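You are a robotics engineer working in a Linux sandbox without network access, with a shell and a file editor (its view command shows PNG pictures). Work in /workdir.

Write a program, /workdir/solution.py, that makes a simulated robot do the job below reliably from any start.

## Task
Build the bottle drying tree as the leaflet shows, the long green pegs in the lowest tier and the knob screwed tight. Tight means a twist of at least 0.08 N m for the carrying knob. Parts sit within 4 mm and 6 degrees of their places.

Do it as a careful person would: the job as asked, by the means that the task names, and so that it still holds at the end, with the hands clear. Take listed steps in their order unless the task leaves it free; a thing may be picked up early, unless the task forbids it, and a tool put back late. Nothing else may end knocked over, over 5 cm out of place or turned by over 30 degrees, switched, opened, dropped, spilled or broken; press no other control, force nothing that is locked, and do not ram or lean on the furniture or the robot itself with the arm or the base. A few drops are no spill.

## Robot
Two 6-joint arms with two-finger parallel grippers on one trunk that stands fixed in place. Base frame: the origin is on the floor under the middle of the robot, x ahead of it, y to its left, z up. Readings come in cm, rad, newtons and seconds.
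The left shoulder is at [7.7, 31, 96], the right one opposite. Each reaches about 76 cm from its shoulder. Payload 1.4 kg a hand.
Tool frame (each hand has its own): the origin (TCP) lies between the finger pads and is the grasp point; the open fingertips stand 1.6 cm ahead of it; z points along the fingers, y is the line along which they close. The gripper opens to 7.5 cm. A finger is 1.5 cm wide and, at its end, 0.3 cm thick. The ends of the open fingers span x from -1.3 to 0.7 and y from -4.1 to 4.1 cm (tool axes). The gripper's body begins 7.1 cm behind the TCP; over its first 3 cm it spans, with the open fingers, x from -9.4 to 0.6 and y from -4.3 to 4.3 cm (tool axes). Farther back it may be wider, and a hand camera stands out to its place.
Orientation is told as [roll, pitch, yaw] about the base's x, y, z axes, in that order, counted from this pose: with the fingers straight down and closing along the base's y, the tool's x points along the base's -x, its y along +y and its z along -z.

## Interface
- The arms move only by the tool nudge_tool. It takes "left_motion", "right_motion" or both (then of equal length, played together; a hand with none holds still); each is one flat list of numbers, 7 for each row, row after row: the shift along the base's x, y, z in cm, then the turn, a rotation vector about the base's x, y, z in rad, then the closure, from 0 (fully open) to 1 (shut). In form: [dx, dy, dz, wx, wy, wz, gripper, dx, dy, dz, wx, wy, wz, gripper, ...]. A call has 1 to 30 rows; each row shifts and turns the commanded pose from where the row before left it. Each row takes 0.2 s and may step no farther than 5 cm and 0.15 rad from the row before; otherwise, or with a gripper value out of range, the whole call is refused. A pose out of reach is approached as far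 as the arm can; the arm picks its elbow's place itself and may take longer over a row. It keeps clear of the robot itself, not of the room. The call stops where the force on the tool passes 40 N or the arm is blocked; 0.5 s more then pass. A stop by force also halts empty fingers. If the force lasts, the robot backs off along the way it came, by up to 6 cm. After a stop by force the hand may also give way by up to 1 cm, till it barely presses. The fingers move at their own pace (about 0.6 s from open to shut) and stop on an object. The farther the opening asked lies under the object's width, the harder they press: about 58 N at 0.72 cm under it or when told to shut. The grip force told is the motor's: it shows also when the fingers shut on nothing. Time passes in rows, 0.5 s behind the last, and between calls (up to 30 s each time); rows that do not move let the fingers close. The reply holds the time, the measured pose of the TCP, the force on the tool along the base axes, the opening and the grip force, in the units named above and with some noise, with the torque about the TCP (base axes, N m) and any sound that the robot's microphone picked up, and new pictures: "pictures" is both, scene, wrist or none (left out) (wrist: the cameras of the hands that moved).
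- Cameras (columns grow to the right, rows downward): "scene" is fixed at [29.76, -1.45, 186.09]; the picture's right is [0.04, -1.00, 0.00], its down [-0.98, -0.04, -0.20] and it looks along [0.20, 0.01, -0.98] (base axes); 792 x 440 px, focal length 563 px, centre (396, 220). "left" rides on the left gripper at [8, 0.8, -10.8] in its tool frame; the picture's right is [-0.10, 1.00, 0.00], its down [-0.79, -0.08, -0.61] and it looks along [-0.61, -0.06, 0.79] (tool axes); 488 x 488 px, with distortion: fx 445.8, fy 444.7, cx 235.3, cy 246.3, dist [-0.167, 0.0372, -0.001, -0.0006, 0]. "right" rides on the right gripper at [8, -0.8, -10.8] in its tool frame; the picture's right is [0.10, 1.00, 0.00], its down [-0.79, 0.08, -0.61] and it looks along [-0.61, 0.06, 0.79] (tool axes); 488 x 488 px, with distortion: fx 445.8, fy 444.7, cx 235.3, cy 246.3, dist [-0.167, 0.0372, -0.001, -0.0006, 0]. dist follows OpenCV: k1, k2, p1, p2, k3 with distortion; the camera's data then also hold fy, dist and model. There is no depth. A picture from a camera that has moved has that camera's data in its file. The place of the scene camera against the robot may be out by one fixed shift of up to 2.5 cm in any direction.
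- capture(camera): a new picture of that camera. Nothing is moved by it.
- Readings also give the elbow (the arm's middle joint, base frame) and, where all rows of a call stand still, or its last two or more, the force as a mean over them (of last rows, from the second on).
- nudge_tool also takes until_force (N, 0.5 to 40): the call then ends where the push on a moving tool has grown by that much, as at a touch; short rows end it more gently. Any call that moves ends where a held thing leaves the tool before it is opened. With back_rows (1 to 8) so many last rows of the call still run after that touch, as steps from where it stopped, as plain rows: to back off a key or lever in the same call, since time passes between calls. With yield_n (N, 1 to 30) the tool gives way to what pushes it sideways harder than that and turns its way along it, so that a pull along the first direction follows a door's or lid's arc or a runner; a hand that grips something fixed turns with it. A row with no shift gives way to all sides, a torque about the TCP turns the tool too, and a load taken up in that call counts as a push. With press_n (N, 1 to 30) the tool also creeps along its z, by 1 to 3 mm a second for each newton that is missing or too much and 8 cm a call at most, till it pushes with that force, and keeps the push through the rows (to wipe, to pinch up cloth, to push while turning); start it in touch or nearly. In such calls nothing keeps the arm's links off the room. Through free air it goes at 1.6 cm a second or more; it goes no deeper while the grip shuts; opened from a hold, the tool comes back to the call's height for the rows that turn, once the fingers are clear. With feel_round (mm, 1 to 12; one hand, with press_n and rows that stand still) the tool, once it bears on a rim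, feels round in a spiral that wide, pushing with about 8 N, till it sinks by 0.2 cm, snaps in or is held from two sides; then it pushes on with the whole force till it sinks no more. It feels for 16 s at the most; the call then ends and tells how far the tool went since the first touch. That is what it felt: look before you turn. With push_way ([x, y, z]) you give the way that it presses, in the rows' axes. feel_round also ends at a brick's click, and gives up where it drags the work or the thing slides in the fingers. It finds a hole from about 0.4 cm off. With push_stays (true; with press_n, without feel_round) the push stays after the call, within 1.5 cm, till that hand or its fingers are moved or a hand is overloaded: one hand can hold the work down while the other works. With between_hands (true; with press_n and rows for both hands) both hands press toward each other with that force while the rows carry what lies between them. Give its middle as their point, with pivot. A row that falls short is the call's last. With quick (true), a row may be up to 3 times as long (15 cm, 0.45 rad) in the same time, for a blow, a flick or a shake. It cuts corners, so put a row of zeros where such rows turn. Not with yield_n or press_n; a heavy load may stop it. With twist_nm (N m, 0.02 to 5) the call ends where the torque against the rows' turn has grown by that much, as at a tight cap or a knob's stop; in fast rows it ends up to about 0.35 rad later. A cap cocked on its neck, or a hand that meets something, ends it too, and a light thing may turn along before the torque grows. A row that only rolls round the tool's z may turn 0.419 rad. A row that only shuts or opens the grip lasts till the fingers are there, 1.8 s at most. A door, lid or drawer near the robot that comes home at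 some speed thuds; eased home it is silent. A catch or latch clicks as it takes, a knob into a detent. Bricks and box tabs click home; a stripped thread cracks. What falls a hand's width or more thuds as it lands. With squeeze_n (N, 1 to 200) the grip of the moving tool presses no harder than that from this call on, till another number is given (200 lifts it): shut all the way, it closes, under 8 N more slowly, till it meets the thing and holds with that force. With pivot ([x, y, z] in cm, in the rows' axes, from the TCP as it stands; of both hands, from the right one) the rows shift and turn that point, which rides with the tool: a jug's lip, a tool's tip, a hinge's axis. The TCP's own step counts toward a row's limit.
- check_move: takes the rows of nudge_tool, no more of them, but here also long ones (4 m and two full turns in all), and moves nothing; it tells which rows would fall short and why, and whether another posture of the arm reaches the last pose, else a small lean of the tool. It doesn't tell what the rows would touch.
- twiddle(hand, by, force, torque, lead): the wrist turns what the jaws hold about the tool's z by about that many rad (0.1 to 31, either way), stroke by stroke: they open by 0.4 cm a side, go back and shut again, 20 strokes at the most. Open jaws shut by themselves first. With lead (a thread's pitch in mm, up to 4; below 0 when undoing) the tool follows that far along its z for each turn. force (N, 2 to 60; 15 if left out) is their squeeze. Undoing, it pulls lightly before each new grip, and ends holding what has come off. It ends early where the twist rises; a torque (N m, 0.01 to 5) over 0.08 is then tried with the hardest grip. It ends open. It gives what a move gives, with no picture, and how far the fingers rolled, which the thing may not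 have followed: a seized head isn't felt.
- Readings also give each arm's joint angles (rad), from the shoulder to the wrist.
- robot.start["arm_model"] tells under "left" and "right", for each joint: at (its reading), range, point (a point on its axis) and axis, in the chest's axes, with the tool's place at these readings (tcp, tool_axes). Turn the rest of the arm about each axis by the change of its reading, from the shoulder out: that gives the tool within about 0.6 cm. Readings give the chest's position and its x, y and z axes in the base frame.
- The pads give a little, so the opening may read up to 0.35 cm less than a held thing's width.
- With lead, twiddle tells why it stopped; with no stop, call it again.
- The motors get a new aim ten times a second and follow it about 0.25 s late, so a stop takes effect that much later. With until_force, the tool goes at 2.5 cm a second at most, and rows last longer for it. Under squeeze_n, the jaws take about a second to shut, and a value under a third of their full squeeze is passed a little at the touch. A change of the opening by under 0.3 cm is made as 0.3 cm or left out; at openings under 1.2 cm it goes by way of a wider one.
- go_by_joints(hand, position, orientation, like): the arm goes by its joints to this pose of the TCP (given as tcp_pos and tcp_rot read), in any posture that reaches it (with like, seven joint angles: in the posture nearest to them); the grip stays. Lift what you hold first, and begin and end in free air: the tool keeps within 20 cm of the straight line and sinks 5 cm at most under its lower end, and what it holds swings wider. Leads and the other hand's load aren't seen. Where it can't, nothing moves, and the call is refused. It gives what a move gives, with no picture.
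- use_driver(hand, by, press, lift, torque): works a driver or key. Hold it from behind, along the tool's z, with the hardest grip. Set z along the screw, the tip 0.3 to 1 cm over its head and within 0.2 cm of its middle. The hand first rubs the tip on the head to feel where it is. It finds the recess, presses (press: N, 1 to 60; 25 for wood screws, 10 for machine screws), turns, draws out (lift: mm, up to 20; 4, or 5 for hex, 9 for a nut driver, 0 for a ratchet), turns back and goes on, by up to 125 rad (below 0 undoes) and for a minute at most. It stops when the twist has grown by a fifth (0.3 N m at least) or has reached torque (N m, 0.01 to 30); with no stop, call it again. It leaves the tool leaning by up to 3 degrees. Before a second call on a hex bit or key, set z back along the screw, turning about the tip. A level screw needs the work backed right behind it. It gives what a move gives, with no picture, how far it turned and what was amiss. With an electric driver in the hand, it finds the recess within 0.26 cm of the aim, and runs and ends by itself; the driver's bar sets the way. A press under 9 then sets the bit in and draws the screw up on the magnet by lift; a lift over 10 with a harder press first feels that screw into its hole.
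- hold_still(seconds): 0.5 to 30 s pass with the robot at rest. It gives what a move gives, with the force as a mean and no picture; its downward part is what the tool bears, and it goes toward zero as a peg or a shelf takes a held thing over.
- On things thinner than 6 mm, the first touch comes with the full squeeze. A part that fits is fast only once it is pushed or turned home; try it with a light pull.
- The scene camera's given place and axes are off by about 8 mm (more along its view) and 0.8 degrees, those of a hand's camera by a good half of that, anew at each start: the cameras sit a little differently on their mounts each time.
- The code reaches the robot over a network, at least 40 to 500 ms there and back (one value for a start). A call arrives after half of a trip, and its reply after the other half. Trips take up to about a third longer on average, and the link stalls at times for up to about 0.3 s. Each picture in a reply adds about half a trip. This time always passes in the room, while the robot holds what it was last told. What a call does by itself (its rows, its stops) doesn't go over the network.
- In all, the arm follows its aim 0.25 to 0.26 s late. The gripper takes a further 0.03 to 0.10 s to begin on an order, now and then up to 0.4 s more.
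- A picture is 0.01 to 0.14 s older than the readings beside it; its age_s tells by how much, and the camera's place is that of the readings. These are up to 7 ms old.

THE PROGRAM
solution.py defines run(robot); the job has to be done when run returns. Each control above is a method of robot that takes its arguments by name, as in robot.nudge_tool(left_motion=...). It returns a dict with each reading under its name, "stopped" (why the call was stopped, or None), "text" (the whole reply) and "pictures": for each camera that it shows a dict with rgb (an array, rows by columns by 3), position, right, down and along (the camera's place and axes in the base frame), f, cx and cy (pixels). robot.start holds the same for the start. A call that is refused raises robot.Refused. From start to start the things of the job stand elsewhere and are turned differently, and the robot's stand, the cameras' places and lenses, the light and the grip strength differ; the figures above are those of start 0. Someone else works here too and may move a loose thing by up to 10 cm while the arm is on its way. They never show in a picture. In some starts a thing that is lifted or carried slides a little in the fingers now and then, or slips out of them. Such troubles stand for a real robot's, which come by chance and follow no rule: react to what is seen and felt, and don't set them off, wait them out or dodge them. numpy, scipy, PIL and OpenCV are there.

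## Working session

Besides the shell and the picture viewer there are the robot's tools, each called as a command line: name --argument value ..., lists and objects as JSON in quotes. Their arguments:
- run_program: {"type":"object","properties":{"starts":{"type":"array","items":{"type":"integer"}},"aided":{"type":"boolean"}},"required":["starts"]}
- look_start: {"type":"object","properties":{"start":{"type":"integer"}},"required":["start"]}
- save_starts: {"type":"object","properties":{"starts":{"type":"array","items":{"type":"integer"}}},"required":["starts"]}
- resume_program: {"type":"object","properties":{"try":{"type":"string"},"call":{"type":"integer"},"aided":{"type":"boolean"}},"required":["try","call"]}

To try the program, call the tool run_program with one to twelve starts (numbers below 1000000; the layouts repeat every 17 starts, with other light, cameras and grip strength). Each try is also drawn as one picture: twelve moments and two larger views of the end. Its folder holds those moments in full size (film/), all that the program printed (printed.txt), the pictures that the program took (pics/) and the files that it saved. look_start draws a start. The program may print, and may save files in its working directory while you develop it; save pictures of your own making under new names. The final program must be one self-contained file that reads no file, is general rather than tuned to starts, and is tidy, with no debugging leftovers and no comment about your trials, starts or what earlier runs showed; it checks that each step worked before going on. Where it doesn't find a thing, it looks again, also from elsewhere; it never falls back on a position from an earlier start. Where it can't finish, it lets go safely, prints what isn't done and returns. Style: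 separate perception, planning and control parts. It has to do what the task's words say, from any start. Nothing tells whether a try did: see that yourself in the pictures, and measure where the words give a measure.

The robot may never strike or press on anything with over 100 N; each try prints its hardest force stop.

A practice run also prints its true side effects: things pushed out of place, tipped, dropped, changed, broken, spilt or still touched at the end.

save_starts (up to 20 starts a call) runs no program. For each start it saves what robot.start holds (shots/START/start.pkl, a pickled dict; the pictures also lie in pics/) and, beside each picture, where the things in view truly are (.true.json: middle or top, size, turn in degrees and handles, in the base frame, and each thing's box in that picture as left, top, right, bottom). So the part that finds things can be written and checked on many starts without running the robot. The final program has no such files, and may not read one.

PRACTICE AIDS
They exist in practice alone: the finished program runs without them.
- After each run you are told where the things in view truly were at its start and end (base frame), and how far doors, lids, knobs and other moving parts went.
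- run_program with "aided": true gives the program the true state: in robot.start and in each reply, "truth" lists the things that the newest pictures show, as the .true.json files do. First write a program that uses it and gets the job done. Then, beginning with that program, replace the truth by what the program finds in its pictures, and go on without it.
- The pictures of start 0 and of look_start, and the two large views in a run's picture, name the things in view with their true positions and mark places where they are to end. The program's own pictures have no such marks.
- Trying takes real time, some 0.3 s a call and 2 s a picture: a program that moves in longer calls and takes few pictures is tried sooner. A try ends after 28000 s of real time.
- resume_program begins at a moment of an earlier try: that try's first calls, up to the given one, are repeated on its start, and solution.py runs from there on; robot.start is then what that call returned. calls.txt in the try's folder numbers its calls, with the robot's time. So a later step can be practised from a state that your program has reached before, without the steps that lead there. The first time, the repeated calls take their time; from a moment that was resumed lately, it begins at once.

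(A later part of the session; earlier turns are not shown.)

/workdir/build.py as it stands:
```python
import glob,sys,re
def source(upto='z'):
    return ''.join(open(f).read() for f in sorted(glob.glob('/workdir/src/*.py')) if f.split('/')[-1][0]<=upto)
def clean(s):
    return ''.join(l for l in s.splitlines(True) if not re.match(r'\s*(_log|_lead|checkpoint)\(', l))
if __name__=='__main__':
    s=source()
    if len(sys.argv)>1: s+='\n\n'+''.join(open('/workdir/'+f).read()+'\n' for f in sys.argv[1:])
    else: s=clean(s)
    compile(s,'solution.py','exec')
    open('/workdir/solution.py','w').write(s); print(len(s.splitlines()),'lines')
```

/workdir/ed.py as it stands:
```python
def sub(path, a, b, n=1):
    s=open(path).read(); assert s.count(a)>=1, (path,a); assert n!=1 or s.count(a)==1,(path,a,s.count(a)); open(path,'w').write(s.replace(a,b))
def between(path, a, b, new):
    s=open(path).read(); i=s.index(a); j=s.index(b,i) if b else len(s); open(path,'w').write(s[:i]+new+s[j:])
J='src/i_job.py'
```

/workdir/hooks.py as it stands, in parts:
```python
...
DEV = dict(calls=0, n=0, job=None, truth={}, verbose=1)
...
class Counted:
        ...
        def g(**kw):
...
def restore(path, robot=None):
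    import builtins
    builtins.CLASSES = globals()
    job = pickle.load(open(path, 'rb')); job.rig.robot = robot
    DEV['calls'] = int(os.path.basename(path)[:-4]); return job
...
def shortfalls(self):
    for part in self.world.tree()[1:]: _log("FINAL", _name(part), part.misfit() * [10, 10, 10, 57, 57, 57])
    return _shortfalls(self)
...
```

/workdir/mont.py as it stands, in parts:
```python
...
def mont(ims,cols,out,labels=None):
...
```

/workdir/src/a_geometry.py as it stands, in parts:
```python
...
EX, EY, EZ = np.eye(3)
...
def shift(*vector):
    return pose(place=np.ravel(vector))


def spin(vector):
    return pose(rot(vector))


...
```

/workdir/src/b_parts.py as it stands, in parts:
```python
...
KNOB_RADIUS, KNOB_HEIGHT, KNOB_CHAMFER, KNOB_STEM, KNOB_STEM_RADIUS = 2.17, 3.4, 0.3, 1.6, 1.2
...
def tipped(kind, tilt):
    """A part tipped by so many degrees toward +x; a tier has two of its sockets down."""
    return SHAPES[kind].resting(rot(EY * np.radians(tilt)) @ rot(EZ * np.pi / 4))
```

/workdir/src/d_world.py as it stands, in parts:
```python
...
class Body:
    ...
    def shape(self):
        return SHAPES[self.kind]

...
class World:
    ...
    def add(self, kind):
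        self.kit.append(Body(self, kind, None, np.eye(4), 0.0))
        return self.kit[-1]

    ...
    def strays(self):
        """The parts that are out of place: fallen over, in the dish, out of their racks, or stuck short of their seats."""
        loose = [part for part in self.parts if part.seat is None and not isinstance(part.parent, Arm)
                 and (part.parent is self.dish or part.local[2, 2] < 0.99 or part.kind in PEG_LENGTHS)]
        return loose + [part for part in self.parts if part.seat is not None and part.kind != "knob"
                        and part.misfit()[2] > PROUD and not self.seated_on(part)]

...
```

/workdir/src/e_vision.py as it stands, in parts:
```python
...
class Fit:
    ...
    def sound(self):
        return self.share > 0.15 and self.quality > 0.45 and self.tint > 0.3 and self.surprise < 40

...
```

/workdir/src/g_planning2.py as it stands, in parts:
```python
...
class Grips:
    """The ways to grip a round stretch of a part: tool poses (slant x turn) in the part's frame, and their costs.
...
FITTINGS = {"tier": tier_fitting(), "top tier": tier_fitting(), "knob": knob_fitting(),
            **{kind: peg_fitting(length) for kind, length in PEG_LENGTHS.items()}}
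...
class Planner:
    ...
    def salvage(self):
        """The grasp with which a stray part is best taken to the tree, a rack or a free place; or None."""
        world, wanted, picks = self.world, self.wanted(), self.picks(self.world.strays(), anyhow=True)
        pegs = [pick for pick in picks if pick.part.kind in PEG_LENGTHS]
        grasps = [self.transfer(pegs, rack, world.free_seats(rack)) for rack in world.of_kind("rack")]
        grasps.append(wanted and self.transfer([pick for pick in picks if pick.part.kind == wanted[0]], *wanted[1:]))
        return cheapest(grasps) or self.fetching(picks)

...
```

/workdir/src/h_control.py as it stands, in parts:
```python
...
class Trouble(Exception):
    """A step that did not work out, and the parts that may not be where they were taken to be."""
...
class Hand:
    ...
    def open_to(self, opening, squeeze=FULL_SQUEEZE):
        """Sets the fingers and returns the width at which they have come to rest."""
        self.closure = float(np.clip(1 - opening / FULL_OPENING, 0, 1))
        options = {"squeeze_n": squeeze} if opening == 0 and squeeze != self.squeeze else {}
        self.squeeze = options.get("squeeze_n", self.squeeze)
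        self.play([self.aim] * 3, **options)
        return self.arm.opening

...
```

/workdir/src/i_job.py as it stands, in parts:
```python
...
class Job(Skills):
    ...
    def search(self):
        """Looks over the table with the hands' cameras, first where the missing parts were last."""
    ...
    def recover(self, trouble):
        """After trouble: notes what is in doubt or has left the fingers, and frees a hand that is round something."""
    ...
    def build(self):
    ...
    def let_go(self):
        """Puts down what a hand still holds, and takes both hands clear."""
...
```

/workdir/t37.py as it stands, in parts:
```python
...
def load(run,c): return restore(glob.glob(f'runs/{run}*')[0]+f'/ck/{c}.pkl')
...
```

View /workdir/v/a.png

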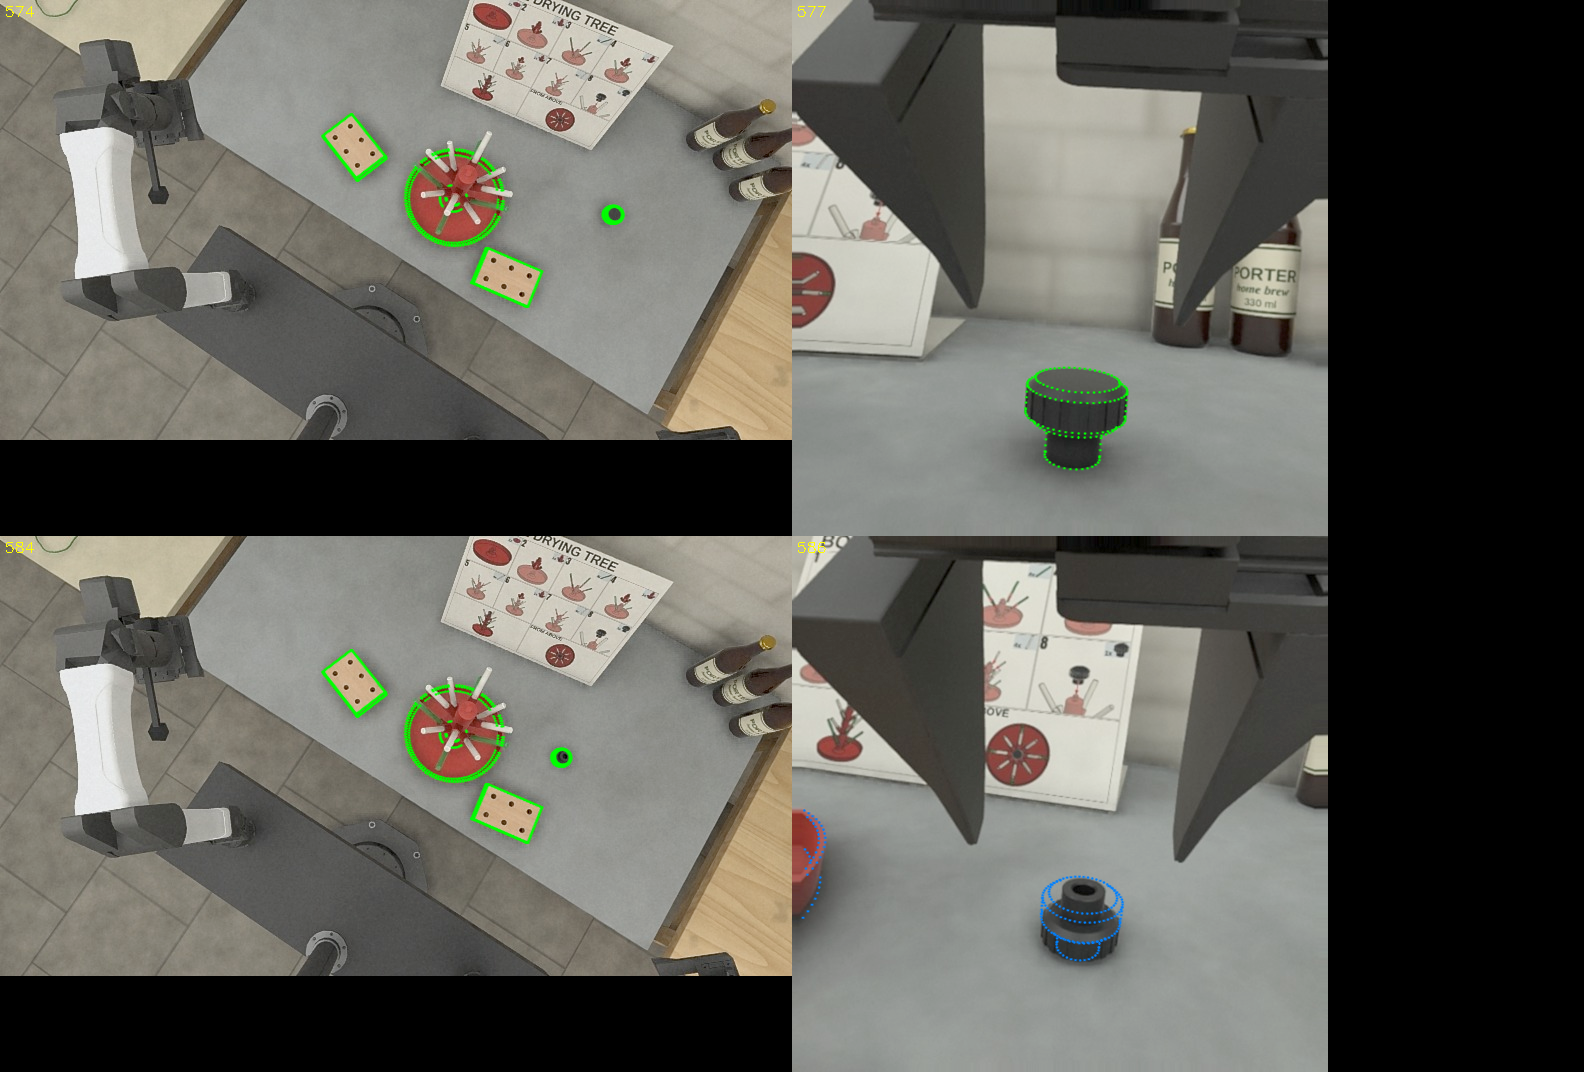

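```bash
cd /workdir && ls runs/029_start217*/ runs/029_start217*/film; grep -n "^ *5\(7[5-9]\|8[0-3]\)\b" runs/029_start217*/calls.txt | cut -c1-260; grep "TEXT 5[78]" runs/029_start217*/log.txt | cut -c1-250; grep -h "BRING knob\|REACH knob" runs/02[5-9]*/log.txt | paste - - | cut -c1-140 | head -60
```

```text
runs/029_start217/:
calls.txt
ck
film
film.png
leads.txt
log.txt
ov
pics
printed.txt
solution.py
truth.txt

runs/029_start217/film:
00_0s.png
01_263s.png
02_725s.png
03_1075s.png
04_1466s.png
05_1681s.png
06_1805s.png
07_1886s.png
08_1951s.png
09_1997s.png
10_2058s.png
11_2147s.png
575:575 1306.2 s nudge_tool
576:576 1311.8 s nudge_tool
577:577 1311.8 s capture
578:578 1313.9 s nudge_tool
579:579 1316.1 s nudge_tool
580:580 1317.6 s nudge_tool
581:581 1319.2 s nudge_tool
582:582 1321.5 s nudge_tool
583:583 1326.9 s nudge_tool
BRING knob (np.float64(1.11), 'knob18', 'right', 45)	REACH knob18 [ 2.84  1.32 -0.94]
REACH knob18 [1.9  0.57 1.9 ]	BRING knob (np.float64(0.89), 'knob18', 'right', 50)
REACH knob18 [ 2.01  0.71 -0.13]	REACH knob18 [3.46 1.09 0.63]
BRING knob (np.float64(3.52), 'knob18', 'left', 55)	BRING knob (np.float64(3.59), 'knob18', 'left', 55)
BRING knob (np.float64(3.62), 'knob18', 'left', 55)	BRING knob (np.float64(3.72), 'knob18', 'left', 55)
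BRING knob (np.float64(4.26), 'knob18', 'left', 54)	BRING knob (np.float64(3.97), 'knob18', 'right', 35)
REACH knob18 [-0.17 -0.75 -0.46]	BRING knob (np.float64(0.82), 'knob18', 'right', 40)
REACH knob18 [-3.74  0.48  1.51]	REACH knob18 [-1.74 -0.09 -2.32]
REACH knob18 [-1.12  1.04 -1.03]	REACH knob18 [-0.07 -0.44 -0.37]
REACH knob18 [-1.63  0.15 -1.2 ]	REACH knob18 [-0.86  0.68 -2.97]
REACH knob18 [-2.02 -0.15 -0.07]	REACH knob18 [-3.42  2.3  -7.21]
REACH knob18 [1.25 1.74 0.17]	BRING knob (np.float64(3.3), 'knob18', 'right', 40)
REACH knob18 [-1.43 -2.84 -0.01]	REACH knob18 [ 1.08 -0.53  0.48]
REACH knob18 [ 1.74  0.74 -0.77]	REACH knob18 [-0.79 -1.96  1.11]
REACH knob18 [-1.1  -2.9  -3.46]	REACH knob18 [ 2.2  -1.34 -1.32]
REACH knob18 [-1.71 -1.12 -2.96]	REACH knob18 [ 0.31 -0.54 -2.49]
REACH knob18 [2.21 1.38 1.66]	REACH knob18 [ 0.37 -0.54 -1.58]
REACH knob18 [-0.63  0.47 -0.02]	REACH knob18 [ 1.79 -1.08 -0.71]
REACH knob18 [1.14 3.13 0.88]	REACH knob18 [ 2.24 -0.86 -0.41]
REACH knob18 [2.84 1.09 0.85]	REACH knob18 [-0.35 -2.93 -2.16]
REACH knob18 [ 0.07 -0.58 -0.61]	REACH knob18 [-0.93 -2.59 -0.74]
REACH knob18 [ 0.6  -3.65 -4.43]	REACH knob18 [ 1.47  0.82 -1.03]
REACH knob18 [-1.04 -0.26 -3.  ]	REACH knob18 [ 3.58 -2.23 -4.16]
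REACH knob18 [-0.99 -0.05 -2.63]	REACH knob18 [ 0.19 -0.21 -1.15]
REACH knob18 [1.07 1.57 1.65]	REACH knob18 [2.   0.9  0.14]
BRING knob (np.float64(0.74), 'knob18', 'right', 50)	REACH knob18 [ 3.41  0.49 -2.32]
REACH knob18 [4.73 1.61 1.19]	BRING knob (np.float64(1.11), 'knob18', 'left', 45)
REACH knob18 [ 0.55  0.09 -1.15]	REACH knob18 [ 8.89 -1.96 10.77]
BRING knob (np.float64(1.87), 'knob18', 'right', 55)	REACH knob18 [ 0.72 -0.69  0.56]
REACH knob18 [1.69 0.79 2.05]	BRING knob (np.float64(0.97), 'knob18', 'right', 45)
REACH knob18 [ 0.33  0.41 -0.45]	REACH knob18 [ 1.15 -0.34  0.53]
BRING knob (np.float64(0.78), 'knob18', 'right', 50)	REACH knob18 [ 3.7  -0.16  0.52]
REACH knob18 [-1.24  0.68  1.41]	BRING knob (np.float64(0.81), 'knob18', 'right', 50)
REACH knob18 [ 1.78  0.65 -0.37]	BRING knob None
BRING knob None	BRING knob None
BRING knob None	REACH knob18 [ 6.17  4.86 -5.88]
REACH knob18 [-1.44 -1.89 -2.83]	REACH knob18 [ 1.86 -0.37  0.55]
BRING knob (np.float64(1.08), 'knob18', 'right', 45)	REACH knob18 [-0.41 -2.23 -0.89]
REACH knob18 [-1.05  0.74 -0.23]	BRING knob (np.float64(1.17), 'knob18', 'right', 50)
REACH knob18 [ 0.81  1.31 -0.66]	REACH knob18 [3.42 0.72 1.14]
BRING knob (np.float64(1.17), 'knob18', 'right', 45)	REACH knob18 [-0.02  1.11  0.49]
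REACH knob18 [-0.36 -0.51 -1.27]	BRING knob (np.float64(0.85), 'knob18', 'right', 50)
REACH knob18 [ 1.33  1.28 -0.13]	REACH knob18 [-1.36  0.13 -1.29]
BRING knob (np.float64(0.75), 'knob18', 'right', 50)	REACH knob18 [ 0.2  -0.6   0.27]
REACH knob18 [-0.91  1.79  0.24]	
```

```bash
cd /workdir && cp solution.py old/solution_dev029.py && cat > solution.py <<'EOF'
import numpy as np
def show(r, tag):
    print(tag, r.get('right_tcp_pos'), r.get('right_tcp_rot'), r.get('right_grip_width'), r.get('right_force'), r.get('stopped'))
    for t in r.get('truth') or []:
        if 'knob' in str(t.get('name', t)): print('   ', t)
def run(robot):
    show(robot.start, 'start')
    show(robot.capture(camera='right'), 'right')
    show(robot.capture(camera='left'), 'left')
    show(robot.capture(camera='scene'), 'scene')
    for c in (0.3, 0.38, 0.46, 0.6, 1.0):
        r = robot.nudge_tool(right_motion=[0, 0, 0, 0, 0, 0, c] * 3, pictures='both')
        show(r, c)
EOF
```

```text
(no output)
```

resume_program --try "029_start217" --call 579 --aided true

```text
start 217: the program ran to its end; ended at 1323 s after 8 calls; force stops 0; side effects: none; picture: runs/030_start217/film.png
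truly, at the start (base frame, cm): drip dish middle [59.4, 4.9, 76.7], turned 90.0 degrees; tree tier middle [65.8, 27.7, 78.7], turned -99.0 degrees; long bottle peg middle [45.7, -23.0, 81.3], turned -81.0 degrees; long bottle peg middle [44.9, -18.4, 81.3], turned -81.0 degrees; long bottle peg middle [54.1, 33.2, 81.3], turned -110.0 degrees; long bottle peg middle [52.6, 28.9, 81.3], turned -110.0 degrees; tree tier middle [56.2, 52.4, 78.7], turned -39.0 degrees; short bottle peg middle [40.9, -23.8, 79.5], turned -81.0 degrees; short bottle peg middle [40.2, -19.2, 79.5], turned -81.0 degrees; short bottle peg middle [39.5, -14.7, 79.5], turned -81.0 degrees; short bottle peg middle [44.2, -13.9, 79.5], turned -81.0 degrees; top tier middle [58.2, -18.9, 78.4], turned 159.0 degrees; short bottle peg middle [46.5, 26.2, 79.5], turned -110.0 degrees; short bottle peg middle [48.0, 30.5, 79.5], turned -110.0 degrees; short bottle peg middle [49.6, 34.9, 79.5], turned -110.0 degrees; short bottle peg middle [51.0, 24.6, 79.5], turned -110.0 degrees
truly, at the end (base frame, cm): drip dish middle [52.2, 1.8, 76.7], turned 8.0 degrees; tree tier middle [52.2, 1.8, 89.7], turned -130.0 degrees; long bottle peg middle [52.9, -5.2, 84.1], turned -90.0 degrees; long bottle peg middle [45.2, 1.1, 84.1], turned 128.0 degrees; long bottle peg middle [51.5, 8.8, 84.1], turned 61.0 degrees; long bottle peg middle [59.2, 2.7, 84.1], turned 163.0 degrees; tree tier middle [52.2, 1.8, 82.2], turned -174.0 degrees; short bottle peg middle [52.6, -4.0, 97.8], turned -89.0 degrees; short bottle peg middle [46.4, 1.4, 97.8], turned 122.0 degrees; short bottle peg middle [51.8, 7.7, 97.8], turned 138.0 degrees; short bottle peg middle [48.5, -2.7, 90.3], turned -69.0 degrees; top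 tier middle [52.2, 1.8, 96.9], turned 4.0 degrees; short bottle peg middle [58.0, 2.3, 97.8], turned 101.0 degrees; short bottle peg middle [56.7, -2.0, 90.3], turned 78.0 degrees; short bottle peg middle [55.9, 6.3, 90.3], turned 164.0 degrees; short bottle peg middle [47.7, 5.5, 90.3], turned -126.0 degrees
start [69.25, -32.78, 76.17] [-0.007, -0.85, -0.021] 6.3 [-2.4, -0.6, 0.8] None
right None None None None None
left None None None None None
scene None None None None None
0.3 [69.25, -32.77, 76.17] [-0.007, -0.85, -0.021] 5.3 [-1.3, 0.0, 2.0] None
0.38 [69.25, -32.76, 76.16] [-0.007, -0.85, -0.021] 4.7 [-1.4, 1.5, 0.1] None
0.46 [69.25, -32.75, 76.15] [-0.007, -0.85, -0.021] 4.1 [-1.5, 0.4, 0.9] None
0.6 [69.25, -32.74, 76.15] [-0.007, -0.85, -0.021] 3.01 [-2.5, 0.1, 0.3] None
1.0 [69.26, -32.73, 76.14] [-0.007, -0.85, -0.021] 0.0 [-1.0, 0.7, 0.5] None
```

```bash
cd /workdir && ls runs/030_start217/pics && cat mont.py && python3 -c "
import cv2,glob
from mont import mont
fs=sorted(glob.glob('runs/030_start217/pics/*.png'))
print(fs)
fs=[f for f in fs if 'right' in f][:3]+[f for f in fs if 'scene' in f][:1]
mont([cv2.imread(f) for f in fs],2,'v/a.png',[f.split('/')[-1] for f in fs])
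"
```

```text
639_right.json
639_right.png
640_left.json
640_left.png
641_scene.json
641_scene.png
642_right.json
642_right.png
642_scene.json
642_scene.png
643_right.json
643_right.png
643_scene.json
643_scene.png
644_right.json
644_right.png
644_scene.json
644_scene.png
645_right.json
645_right.png
645_scene.json
645_scene.png
646_right.json
646_right.png
646_scene.json
646_scene.png
import cv2,sys,numpy as np
def mont(ims,cols,out,labels=None):
    h=max(i.shape[0] for i in ims); w=max(i.shape[1] for i in ims)
    rows=(len(ims)+cols-1)//cols
    M=np.zeros((rows*h,cols*w,3),np.uint8)
    for k,i in enumerate(ims):
        y,x=k//cols*h,k%cols*w
        M[y:y+i.shape[0],x:x+i.shape[1]]=i
        if labels: cv2.putText(M,str(labels[k]),(x+4,y+16),0,0.5,(0,255,255),1)
    cv2.imwrite(out,M)
if __name__=='__main__':
    fs=sys.argv[3:]
    ims=[cv2.imread(f) for f in fs]
    ims=[i[::-1,::-1].copy() if 'scene' not in f and 'film' not in f else i for i,f in zip(ims,fs)]
    mont(ims,int(sys.argv[2]),sys.argv[1],[f.split('/')[-1] for f in fs])
['runs/030_start217/pics/639_right.png', 'runs/030_start217/pics/640_left.png', 'runs/030_start217/pics/641_scene.png', 'runs/030_start217/pics/642_right.png', 'runs/030_start217/pics/642_scene.png', 'runs/030_start217/pics/643_right.png', 'runs/030_start217/pics/643_scene.png', 'runs/030_start217/pics/644_right.png', 'runs/030_start217/pics/644_scene.png', 'runs/030_start217/pics/645_right.png', 'runs/030_start217/pics/645_scene.png', 'runs/030_start217/pics/646_right.png', 'runs/030_start217/pics/646_scene.png']
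```

View /workdir/v/a.png

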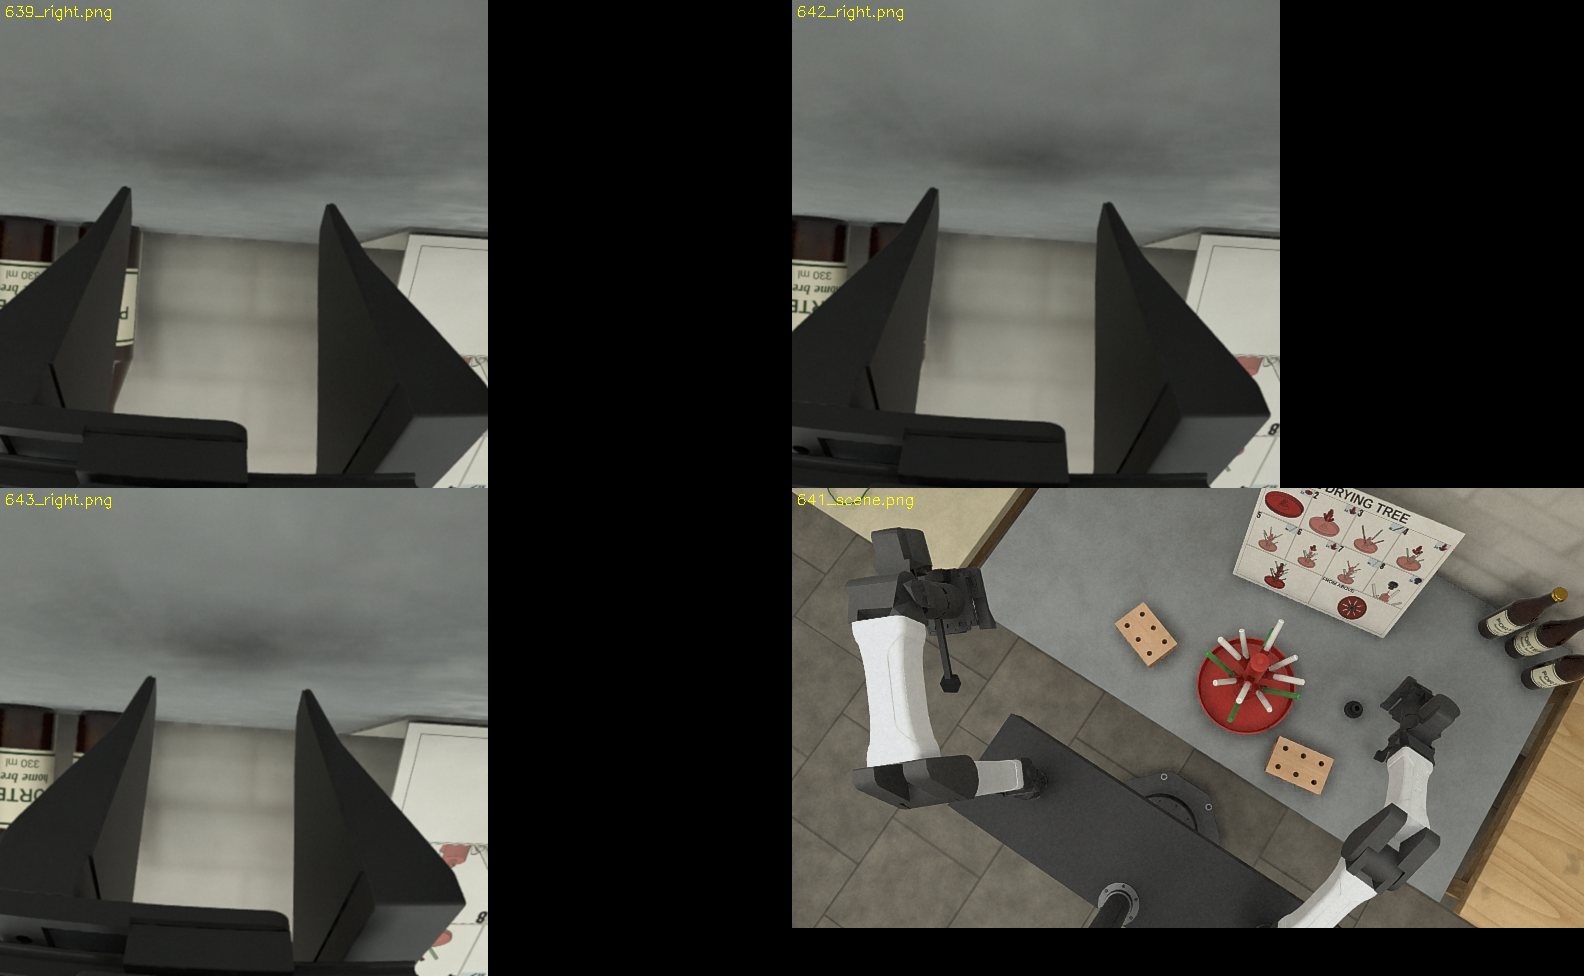

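```bash
cd /workdir && sed -n '850,$p' runs/029_start217*/log.txt | grep -v "^   c.*\(dish0\|rack\|tier\|green\|white\)\|SCREW\|^   c.*knob\|CHECKPOINT\|view" | cut -c1-170 | head -70; grep -c "" runs/029_start217/log.txt; grep -h "TROUBLE" runs/02[3-9]*/log.txt | sed 's/TROUBLE [0-9]* //; s/[0-9.]* cm/N cm/' | sort | uniq -c | sort -rn | head -30; cat t37.py
```

```text
FETCH None
TROUBLE 623 no knob can be found and brought to the tree
INSPECTED 626 knob18 needed 0 misses 0 [ 60.56 -24.19  75.69] [-0.  0. -1.]
STRAY 627 [('knob18', 'table')] None
BRING knob None
FETCH None
TROUBLE 627 no knob can be found and brought to the tree
INSPECTED 630 knob18 needed 0 misses 0 [ 60.53 -24.19  75.7 ] [-0.  0. -1.]
STRAY 631 [('knob18', 'table')] (np.float64(14.46), 'knob18', 'right', 144, 4.34)
REACH knob18 [ 6.17  4.86 -5.88]
DOWN knob18 [ 45.42 -39.63   2.17] 90.0
TROUBLE 648 the knob could not be stood up
STRAY 650 [('knob18', 'table')] (np.float64(7.43), 'knob18', 'right', 85, 4.34)
REACH knob18 [-1.44 -1.89 -2.83]
seen [-0.61 -3.7  21.21]
rehearsed [-1.5   1.18  6.13]
rehearsed [-0.51  0.34  1.9 ]
ENTER knob18 0 [ 0.22  0.49 -2.85]
BOTTOM [-0.02  0.24 11.54] 0.3133404747877425 True
SEATED knob18 True top tier [-0.04 -0.1  11.07  0.31  0.06  0.  ]
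STROKE left 75.0 54.99999999999999 0.17555447006286817
REACH knob18 [ 1.86 -0.37  0.55]
INSPECTED 873 dish0 needed 0 misses 0 [51.99  3.31 75.91] [ 0. -0.  1.]
INSPECTED 876 green4 needed 0 misses 0 [55.9  -2.62 84.13] [ 0.36 -0.55  0.75]
INSPECTED 879 white13 needed 0 misses 0 [47.01  0.31 97.72] [-0.57 -0.34  0.75]
FINAL tier16 [ 0.1   0.22  0.4   0.19 -0.09  0.18]
FINAL green4 [ 0.01  0.08  0.11 -0.87  1.44 -0.01]
FINAL green6 [-0.05 -0.01  0.54  0.8  -0.52  0.  ]
FINAL green12 [-0.1  -0.06  0.29 -0.83  1.4   0.  ]
FINAL green14 [ 0.05  0.14 -0.28  0.39  1.83 -0.01]
FINAL tier17 [ 0.   -0.09  0.04  0.   -0.04 -1.37]
FINAL white2 [-0.09 -0.05 -0.55 -1.34 -0.33 -0.  ]
FINAL white5 [ 0.01  0.   -0.07 -1.02 -0.03 -0.  ]
FINAL white7 [-0.05  0.13 -0.02 -0.86 -0.37 -0.  ]
FINAL white10 [-0.07  0.04 -0.31  1.2   0.72 -0.  ]
FINAL top_tier15 [-0.09  0.16  0.32 -0.14  0.12 -1.12]
FINAL white3 [ 0.    0.14 -0.97 -1.46  0.15 -0.  ]
FINAL white9 [ 0.02  0.02  0.38 -0.26  0.51  0.  ]
FINAL white11 [ 0.1   0.13 -0.02 -0.14  0.49  0.  ]
FINAL white13 [-0.05 -0.1  -1.04  0.54  1.35 -0.  ]
FINAL knob18 [ 0.05  0.08  0.49  0.07  0.06 -0.  ]
1126
     79 dropped on purpose
     39 no short white peg can be found and brought to the tree
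     16 no long green peg can be found and brought to the tree
     12 the left arm has no free way
      6 there is no place to put the green down
      6 the tier is not seen in the hand
      6 not found: knob
      5 the white is not seen where it was
      5 the left arm didn't get there: out of reach
      4 no knob can be found and brought to the tree
      3 the tier is not seen where it was
      3 the green has missed its seat
      2 the white has missed its seat
      2 the top tier is not seen where it was
      2 the fingers shut to N cm on the white
      2 the fingers shut to N cm on the green
      1 there is no place to put the white down
      1 there is no place to put the knob down
      1 the tier could not be stood up
      1 the left arm didn't get there: stopped in row 7 (left hand): the held thing left the tool; the commanded pose is now the measured one
      1 the knob could not be stood up
      1 the green doesn't go in
      1 the fingers shut to N cm on the top tier
      1 the fingers shut to N cm on the knob
import build,sys,glob
exec(build.source('z')); exec(open('hooks.py').read().split('_measure =')[0])
def _log(*a): pass
def _name(p): return f"{p.kind.replace(' ','_')}{p.world.kit.index(p)}"
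exec('def restore'+open('hooks.py').read().split('def restore')[1].split('_shortfalls')[0])
def load(run,c): return restore(glob.glob(f'runs/{run}*')[0]+f'/ck/{c}.pkl')
if __name__=='__main__':
    job=load('025_start202',678); w=job.world; p=w.strays()[0]
    print(p.pose(),p.middle()); r=[r for r in w.of_kind('rack') if r.middle()[1]<0][0]; print(inv(r.pose())@p.pose())
    P=job.plan.picks([p],True); print([(k.arm.side,np.isfinite(k.costs).sum(),k.costs.min()) for k in P])
```

```bash
cd /workdir && cat > t47.py <<'EOF'
from t37 import *
import time
job=load('029_start217',597); w=job.world; knob=w.strays()[0]; job.plan.setbacks=0
def trial(tag,grips):
    FITTINGS['knob']=FITTINGS['knob']._replace(other_grips=grips)
    out=[]
    for xy in [(60.5,-24.2),(68,-33),(45,-40),(66,20),(50,45),(58,50),(42,-12)]:
        for tilt,yaw in ((180,0),(90,0),(90,1.57),(90,3.14),(62,0),(62,1.57),(62,3.14)):
            knob.local=shift(*xy,0)@spin(EZ*yaw)@tipped('knob',tilt)
            t=time.time(); g=job.plan.salvage()
            out.append('   -   ' if g is None else f"{g.cost:4.1f}/{g.grips.width:.0f}{g.arm.side[0]}")
        out.append('\n')
    print(tag,'\n',' '.join(out))
head = shift(EZ * 2.5), 2 * KNOB_RADIUS, 6.3, 35
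trial('old',[Grips(*head, {0.0: range(-175, 181, 5), 0.9: range(48, 181, 4)})])
stem = Grips(shift(EZ*0.7), 2*KNOB_STEM_RADIUS, 4.4, 135, {0.0: range(100, 181, 5), 0.9: range(100,181,5)})
trial('stem',[Grips(*head, {0.0: range(-175, 181, 5), 0.9: range(48, 181, 4)}),stem])
trial('dip',[Grips(*head, {0.0: range(-175, 181, 5), 0.9: range(48, 181, 4)},dip=0.35)])
EOF
OMP_NUM_THREADS=1 timeout 560 python3 t47.py
```

```text
old 
    -     5.9/4r  5.0/4r  6.1/4r  4.0/4r  3.4/4r  3.7/4r 
    -     7.7/4r    -     4.8/4r  4.5/4r    -     2.4/4r 
    -     4.3/4r  3.0/4r  5.3/4r  2.3/4r  2.4/4r  3.1/4r 
    -     7.3/4l    -     6.1/4l  7.0/4l  5.6/4l  3.3/4l 
    -     5.5/4l  3.7/4l  4.9/4l  2.5/4l  2.4/4l  2.5/4l 
    -     6.0/4l  7.6/4l  4.9/4l  4.2/4l  3.8/4l  2.4/4l 
    -       -     6.3/4r    -       -     3.4/4r    -    

stem 
  2.0/2r  1.5/2r  5.0/4r  6.1/4r  4.0/4r  3.4/4r  3.7/4r 
    -     1.2/2r    -     4.8/4r  3.4/2r    -     2.4/4r 
  2.0/2r  4.3/4r  3.0/4r  5.3/4r  2.3/4r  2.4/4r  3.1/4r 
    -     1.5/2l    -     6.1/4l  7.0/4l  5.6/4l  3.3/4l 
  2.1/2l  5.5/4l  3.7/4l  4.9/4l  2.5/4l  2.4/4l  2.5/4l 
  2.4/2l  1.3/2l  7.6/4l  4.9/4l  4.2/4l  3.8/4l  2.4/4l 
    -       -     6.3/4r    -       -     3.4/4r    -    

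dip 
 12.4/4r  5.2/4r  4.4/4r  5.3/4r  3.8/4r  3.0/4r  3.0/4r 
    -     7.0/4r    -     4.2/4r  3.9/4r    -     1.9/4r 
 11.6/4r  3.5/4r  2.2/4r  4.7/4r  1.5/4r  1.8/4r  2.6/4r 
    -     6.5/4l  4.7/4l  5.4/4l  6.9/4l  4.9/4l  2.6/4l 
 11.7/4l  5.2/4l  3.1/4l  4.3/4l  1.8/4l  1.6/4l  2.0/4l 
 12.0/4l  5.2/4l  5.1/4l  4.2/4l  3.4/4l  3.2/4l  1.9/4l 
    -       -     6.2/4r    -       -     3.3/4r    -    
```

```bash
cd /workdir && cat x2.py && sed -i '/^trial(.old/,$d' t47.py && cat >> t47.py <<'EOF'
stem = Grips(shift(EZ*0.25), 2*KNOB_STEM_RADIUS, 4.4, -150, {0.9: range(-180, -124, 5)})
H=lambda dip: Grips(*head, {0.0: range(-175, 181, 5), 0.9: range(48, 181, 4)},dip=dip)
trial('stem',[H(0.0),stem])
trial('stem+dip',[H(0.35),stem])
EOF
OMP_NUM_THREADS=1 timeout 560 python3 t47.py
```

```text
_run = run
def run(robot):
    _run(Counted(robot))
stem 
  1.7/2r  5.9/4r  5.0/4r  6.1/4r  4.0/4r  3.4/4r  3.7/4r 
  1.7/2r  7.7/4r    -     4.8/4r  4.5/4r    -     2.4/4r 
  2.4/2r  4.3/4r  3.0/4r  5.3/4r  2.3/4r  2.4/4r  3.1/4r 
  2.2/2l  7.3/4l    -     6.1/4l  7.0/4l  5.6/4l  3.3/4l 
  2.3/2l  5.5/4l  3.7/4l  4.9/4l  2.5/4l  2.4/4l  2.5/4l 
  1.7/2l  6.0/4l  7.6/4l  4.9/4l  4.2/4l  3.8/4l  2.4/4l 
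    -       -     6.3/4r    -       -     3.4/4r    -    

stem+dip 
  1.7/2r  5.2/4r  4.4/4r  5.3/4r  3.8/4r  3.0/4r  3.0/4r 
  1.7/2r  7.0/4r    -     4.2/4r  3.9/4r    -     1.9/4r 
  2.4/2r  3.5/4r  2.2/4r  4.7/4r  1.5/4r  1.8/4r  2.6/4r 
  2.2/2l  6.5/4l  4.7/4l  5.4/4l  6.9/4l  4.9/4l  2.6/4l 
  2.3/2l  5.2/4l  3.1/4l  4.3/4l  1.8/4l  1.6/4l  2.0/4l 
  1.7/2l  5.2/4l  5.1/4l  4.2/4l  3.4/4l  3.2/4l  1.9/4l 
    -       -     6.2/4r    -       -     3.3/4r    -    
```

```bash
cd /workdir && cp -r src old/src6 && python3 - <<'EOF'
from ed import *
sub('src/g_planning2.py','''[Grips(*head, {0.0: range(-175, 181, 5), 0.9: range(48, 181, 4)})])''','''[Grips(*head, {0.0: range(-175, 181, 5), 0.9: range(48, 181, 4)}, dip=0.35),
                    Grips(shift(EZ * 0.25), 2 * KNOB_STEM_RADIUS, 4.4, -150, {0.9: range(-180, -124, 5)})])''')
sub('src/e_vision.py','''        return self.share > 0.15 and self.quality > 0.45 and self.tint > 0.3 and self.surprise < 40''','''        least_tint = 0.12 if self.shape.colour == "white" and self.quality > 0.7 else 0.3
        return self.share > 0.15 and self.quality > 0.45 and self.tint > least_tint and self.surprise < 40''')
EOF
cat > x7.py <<'EOF'
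def run(robot):
    robot = Counted(robot)
    job = restore('/workdir/runs/029_start217/ck/580.pkl', robot)
    job.rig.reply = robot.start
    job.rig.hands['right'].open_to(0.0)
    job.recover(Trouble('x'))
    job.build(); job.let_go(); print(job.shortfalls())
EOF
grep -h "white.*BAD" runs/029*/log.txt | awk '{q=substr($5,2); t=substr($6,2); sh=substr($4,3); if (q>0.6 && t<0.31 && sh>0.15) print $0}' | cut -c1-70 | head -30; cat x6.py | head -20; python3 build.py hooks.py x7.py
```

```text
   c358 white12      BAD sh0.73 q0.85 t0.29 s0.6 mm[ 0.2 -0.1  0.2] de
   c466 white5       BAD sh0.73 q0.84 t0.28 s0.3 mm[-0.  -0.1  0.2] de
   c514 white5       BAD sh0.73 q0.87 t0.30 s0.3 mm[0.2 0.1 0.1] deg[-
   c518 white5       BAD sh0.74 q0.84 t0.28 s0.2 mm[ 0.1 -0.1  0.2] de
   c520 white5       BAD sh0.74 q0.81 t0.30 s0.3 mm[ 0.1 -0.   0.1] de
   c508 white10      BAD sh0.74 q0.91 t0.29 s0.2 mm[-0.  -0.   0.2] de
   c516 white10      BAD sh0.73 q0.90 t0.28 s0.4 mm[0.2 0.  0.2] deg[-
import re
def run(robot):
    job = Job(Counted(robot)); w = job.world; job.park(*job.hands); rnd = np.random.default_rng(0); out = []
    w.area = 0; w.kit = w.kit[:1]; w.dish.attach(w.table, upright(90, 0, 0, 0), 0.0)
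    for n in range(500):
        hand = job.hands[n % 2]; arm = hand.arm; room = Room(w, arm, 7.5)
        while True:
            q = rnd.uniform([-1.3 if n % 5 == 0 else 0.5, -0.9, 0.52, -1.5, 0.3, -2], [1.6, 2.0, 2.75, 1.5, 2.84, 2])
            Q = np.linspace(arm.reading, q, 31)[1:]
            if room.slack(q) > 0 and room.clearance(q[None])[0] > 0.25 and room.clearance(Q).min() > 0.25: break
        T = arm.chain.tool(Q); rows = [gap(b, a) for a, b in zip([hand.aim, *T[:-1]], T)]
        try: text = robot.check_move(**{arm.side + '_motion': [float(v) for r in rows for v in (*r, 0)]})['text']
        except robot.Refused as e: text = 'refused ' + str(e)
        out.append((arm.side, Q, text))
    pickle.dump(out, open('keep.pkl', 'wb'))
2530 lines
```

resume_program --try "029_start217" --call 579 --aided true

```text
start 217: the program ran to its end; ended at 2008 s after 265 calls; force stops 0; side effects: none; picture: runs/031_start217/film.png
truly, at the start (base frame, cm): drip dish middle [59.4, 4.9, 76.7], turned 90.0 degrees; tree tier middle [65.8, 27.7, 78.7], turned -99.0 degrees; long bottle peg middle [45.7, -23.0, 81.3], turned -81.0 degrees; long bottle peg middle [44.9, -18.4, 81.3], turned -81.0 degrees; long bottle peg middle [54.1, 33.2, 81.3], turned -110.0 degrees; long bottle peg middle [52.6, 28.9, 81.3], turned -110.0 degrees; tree tier middle [56.2, 52.4, 78.7], turned -39.0 degrees; short bottle peg middle [40.9, -23.8, 79.5], turned -81.0 degrees; short bottle peg middle [40.2, -19.2, 79.5], turned -81.0 degrees; short bottle peg middle [39.5, -14.7, 79.5], turned -81.0 degrees; short bottle peg middle [44.2, -13.9, 79.5], turned -81.0 degrees; top tier middle [58.2, -18.9, 78.4], turned 159.0 degrees; short bottle peg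 middle [46.5, 26.2, 79.5], turned -110.0 degrees; short bottle peg middle [48.0, 30.5, 79.5], turned -110.0 degrees; short bottle peg middle [49.6, 34.9, 79.5], turned -110.0 degrees; short bottle peg middle [51.0, 24.6, 79.5], turned -110.0 degrees
truly, at the end (base frame, cm): drip dish middle [52.7, 2.6, 76.7], turned -48.0 degrees; tree tier middle [52.7, 2.5, 89.7], turned 173.0 degrees; long bottle peg middle [47.3, -1.9, 84.1], turned -147.0 degrees; long bottle peg middle [48.2, 8.0, 84.1], turned 72.0 degrees; long bottle peg middle [58.1, 7.0, 84.1], turned 5.0 degrees; long bottle peg middle [57.3, -2.8, 84.1], turned 107.0 degrees; tree tier middle [52.7, 2.6, 82.2], turned 130.0 degrees; short bottle peg middle [48.0, -1.0, 97.8], turned -150.0 degrees; short bottle peg middle [49.2, 7.2, 97.8], turned 65.0 degrees; short bottle peg middle [57.4, 6.1, 97.8], turned 82.0 degrees; short bottle peg middle [46.9, 3.2, 90.3], turned -125.0 degrees; top tier middle [52.7, 2.5, 96.9], turned -53.0 degrees; short bottle peg middle [56.3, -2.1, 97.8], turned 44.0 degrees; short bottle peg middle [52.0, -3.3, 90.3], turned 22.0 degrees; short bottle peg middle [58.5, 1.9, 90.3], turned 108.0 degrees; short bottle peg middle [53.3, 8.4, 90.3], turned 178.0 degrees
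Setback: the knob could not be stood up
[]
```

```bash
cd /workdir && grep -v "^   c\|CHECKPOINT\|view\|FINAL [gwt]" runs/031_start217/log.txt | awk '!/SCREW/ || NR%6==0' | cut -c1-170 | head -40; grep SCREW runs/031_start217/log.txt | tail -4; diff -r src old/src6
```

```text
ADOPT 585 knob18 1.58 [ 59.6  -24.    75.47] [ 0. -0.  1.] False
INSPECTED 591 knob18 needed 2 misses 3 [ 59.92 -23.75  75.47] [0. 0. 1.]
LOSE 591 knob18 [ 59.92 -23.75  73.91]
ADOPT 593 knob18 1.43 [ 60.4  -24.    75.75] [-0.  0. -1.] False
INSPECTED 597 knob18 needed 0 misses 0 [ 60.56 -24.18  75.72] [ 0.   -0.01 -1.  ]
STRAY 598 [('knob18', 'table')] (np.float64(2.06), 'knob18', 'right', 130, 2.4)
REACH knob18 [-1.35 -0.47  0.39]
DOWN knob18 [ 40.94 -40.79   2.17] 90.0
TROUBLE 614 the knob could not be stood up
STRAY 616 [('knob18', 'table')] (np.float64(3.05), 'knob18', 'right', 75, 4.34)
REACH knob18 [0.33 1.37 1.03]
seen [-0.83 -2.83 27.08]
rehearsed [ 1.43  0.43 -3.56]
rehearsed [-0.39  0.71 -1.01]
ENTER knob18 0 [-0.85  1.49 -2.76]
BOTTOM [-0.11 -0.24 11.12] 0.6591814925164154 True
SEATED knob18 True top tier [ 0.13 -0.16 10.81  0.07  0.17  0.  ]
STROKE left 75.0 54.99999999999999 0.17717909887084676
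REACH knob18 [-2.71 -0.17 -1.51]
SCREW 8.91 twist -0.02 followed -0.1 0 0
SCREW 6.65 twist -0.03 followed -0.0 0 0
SCREW 4.59 twist -0.03 followed 0.1 0 0
SCREW 2.3 twist -0.02 followed 0.0 0 0
SCREW 0.24 twist 0.19 followed 1.8 1 0
INSPECTED 838 dish0 needed 0 misses 0 [51.71  2.35 75.91] [ 0. -0.  1.]
INSPECTED 841 green4 needed 0 misses 0 [56.18 -3.13 84.14] [ 0.41 -0.51  0.75]
INSPECTED 843 white13 needed 0 misses 0 [47.08 -1.16 97.79] [-0.53 -0.4   0.75]
FINAL knob18 [-0.07 -0.02  0.66 -0.11  0.2  -0.  ]
SCREW 0.9 twist -0.02 followed -0.1 0 0
SCREW 0.54 twist -0.02 followed 0.1 0 0
SCREW 0.24 twist 0.19 followed 1.8 1 0
SCREW 0.07 twist 0.29 followed 54.7 2 0
diff -r src/e_vision.py old/src6/e_vision.py
156,157c156
<         least_tint = 0.12 if self.shape.colour == "white" and self.quality > 0.7 else 0.3
<         return self.share > 0.15 and self.quality > 0.45 and self.tint > least_tint and self.surprise < 40
---
>         return self.share > 0.15 and self.quality > 0.45 and self.tint > 0.3 and self.surprise < 40
diff -r src/g_planning2.py old/src6/g_planning2.py
41,42c41
<                    [Grips(*head, {0.0: range(-175, 181, 5), 0.9: range(48, 181, 4)}, dip=0.35),
<                     Grips(shift(EZ * 0.25), 2 * KNOB_STEM_RADIUS, 4.4, -150, {0.9: range(-180, -124, 5)})])
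---
>                    [Grips(*head, {0.0: range(-175, 181, 5), 0.9: range(48, 181, 4)})])
```

```bash
cd /workdir && python3 - <<'EOF'
s=open('src/a_geometry.py').read()
if not s.startswith('"""'):
    s='''"""Builds the bottle drying tree: three tiers on the dish, four pegs in each (the long green ones lowest), and the knob.

Perception fits models of the parts to the cameras' pictures and keeps their poses, together with the errors of the arms
and cameras, in one filter. Planning chooses grasps, viewpoints and free routes from that. Control moves the arms, and
checks each step by sight before the next.
"""

'''+s
    open('src/a_geometry.py','w').write(s)
EOF
python3 build.py && python3 - <<'EOF'
import ast,re,collections
s=open('/workdir/solution.py').read(); t=ast.parse(s)
words=collections.Counter(re.findall(r'[A-Za-z_]\w*',s))
defs=set()
for n in ast.walk(t):
    if isinstance(n,(ast.FunctionDef,ast.ClassDef)): defs.add(n.name)
    if isinstance(n,ast.Name) and isinstance(n.ctx,ast.Store): defs.add(n.id)
    if isinstance(n,ast.Attribute) and isinstance(n.ctx,ast.Store): defs.add(n.attr)
    if isinstance(n,ast.arg): defs.add(n.arg)
print('once:',[d for d in defs if words[d]==1])
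# unused locals and args
for f in ast.walk(t):
    if isinstance(f,ast.FunctionDef):
        st={n.id for n in ast.walk(f) if isinstance(n,ast.Name) and isinstance(n.ctx,ast.Store)}|{a.arg for a in f.args.args}
        ld={n.id for n in ast.walk(f) if isinstance(n,ast.Name) and isinstance(n.ctx,ast.Load)}
        if st-ld-{'_','self'}: print(f.name,st-ld-{'_','self'})
at_st={n.attr for n in ast.walk(t) if isinstance(n,ast.Attribute) and isinstance(n.ctx,ast.Store)}
at_ld={n.attr for n in ast.walk(t) if isinstance(n,ast.Attribute) and isinstance(n.ctx,ast.Load)}
print('attrs',at_st-at_ld)
import builtins
top={n.id for n in ast.walk(t) if isinstance(n,ast.Name) and isinstance(n.ctx,ast.Load)}
print('undefined',top-defs-set(dir(builtins))-{'np','cv2','collections','contextlib','functools','dijkstra','Rotation'})
L=[len(l) for l in s.splitlines()]; print('lines',len(L),'>120',sum(l>120 for l in L),'>130',sum(l>130 for l in L),max(L))
print([l for l in s.splitlines() if re.search(r'open\(|pickle|DEV|_name\b|truth|print\(',l)])
for i,l in enumerate(s.splitlines(),1):
    if len(l)>126: print(i,len(l),l.strip())
EOF
python3 -m pyflakes solution.py 2>&1 | head -5; python3 -m black --version 2>&1 | head -1
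```

```text
2424 lines
once: ['__add__', 'LASH', 'base_seen']
sink {'base_seen'}
attrs set()
undefined {'refusal', 'setback'}
lines 2424 >120 70 >130 9 146
['                print("Setback:", setback)', '        print("Not done: " + "; ".join(faults) if faults else "The tree is built and the knob is tight.")']
1001 130 return 1 - self.view.sample(self.view.colour(self.shape.colour), self.view.project(around)).mean() if len(around) else 0.0
1111 128 blockers = self.blockers(self.camera.pose(), [part]) + part.shape.solids.moved(self.fits[part].frame @ shift(-0.1 * EZ))
1202 127 """Measures what stands on the table in the scene camera's picture, and gives up what has gone from its place in it."""
1229 129 mistaken = sum(np.linalg.norm(part.middle() - place) < 2.5 for kind, place in self.mistakes if kind == part.kind)
1411 129 for up in (0.0, 4.0, 9.0, 16.0, 26.0) for back in (0.0, 4.0, 9.0, 16.0) if up + back]))
1417 127 path = shortest_way(np.r_[ends, nodes[self.clearance(nodes) > needed(care, nodes)]], functools.partial(free, care))
1457 132 costs[way == k] += 4 * blockers.hide(marks + 1.2 * sights[k, :, 2], marks.mean(0) + min(distances) * sights[k, :, 2]).mean()
1463 138 postures, costs, eyes = viewpoints(world, arm, marks, (23.0, 28.0, 34.0, 42.0), (10, 20, 30, 40, 50, 65), (0.0, -0.6, 0.6, -1.2, 1.2))
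1514 128 return Fitting(TURN_COUNT, SOCKET_DEPTH, Grips(shift(EZ * (length - 2.0)), 2 * PEG_RADIUS, 2.8, 8, {0.0: range(-5, 41, 5)}),
1539 127 return min((option for option in options if option and np.isfinite(option[0])), key=lambda option: option[0], default=None)
1568 127 return Grasp(costs.min(), arm, part, grips, grips.flipped @ grips.tools[np.unravel_index(costs.argmin(), costs.shape)])
1599 129 costs = room.costs(runs_to(base.pose() @ ways @ inv(part.local), (base.pose() @ seat)[:3, 2] * (depth + HOVER)), 0.0)
1612 134 stances = np.vstack([spin(EZ * yaw) @ tipped(part.kind, rest - raised) @ spins(2 * np.pi, count) for yaw, raised in ways])
1621 134 places = np.array([(x, y, 0.0) for x in np.arange(low[0], high[0] + 1, 2.5) for y in np.arange(low[1] - 6, high[1] + 7, 2.5)])
1625 146 costs = (0.1 * (away - (36.0 if lying else 52.0))) ** 2 - 0.2 * gaps + 0.02 * np.linalg.norm((places - part.pose()[:3, 3])[:, :2], axis=1)
1647 130 pressing = [part for part in self.world.strays() if part.parent is self.world.dish or (wanted and wanted[0] == part.kind)]
1671 130 goals = np.array([(*(WORKPLACE + [x, y]), here[2]) for x in np.arange(0.0, 16.0) for y in np.arange(-9.0, 10.0)] + [here])
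1679 127 """The turn of the tree after which `choose` gives the easiest grasp; 0 if none is much better than the present one."""
1726 135 costs[fine] += [3.0 * blockers.hide(marks, eye).mean() for eye in (frame @ grips.tools[fine] @ arm.camera.local)[:, :3, 3]]
1729 129 return grasp and (grasp, min(self.free_turn(grasp.arm, frame[:3, 3], frame @ grasp.tool, [knob]) - 0.05, LONGEST_STROKE))
1968 128 posture = watching_post(self.world, helper.arm, carry(frame, np.arange(5)[:, None] * EZ), hand.arm.camera.pose()[:3, 3])
2132 136 part.settle(base, seat, spread_of(0.04, 0.15 + abs(drop), 0.02 + 0.06 * abs(drop), 0.03 * ("tier" in part.kind)), height - drop)
2253 130 yield from self.tour(hand, marks, 3, np.array([23.0, 27.0, 33.0]) + 0.6 * min(part.shape.girth, 10.0), elevations, [])
2378 144 self.doubted.update(each for each in world.parts if each.shape.girth > 2 and np.linalg.norm(each.middle() - part.middle()) < 20)
2410 142 left = collections.Counter(NAMES.get(part.kind, part.kind) for part in self.world.kit[1:] if part.kind != "rack" and part not in tree)
python3.13: No module named pyflakes
python3.13: No module named black
```

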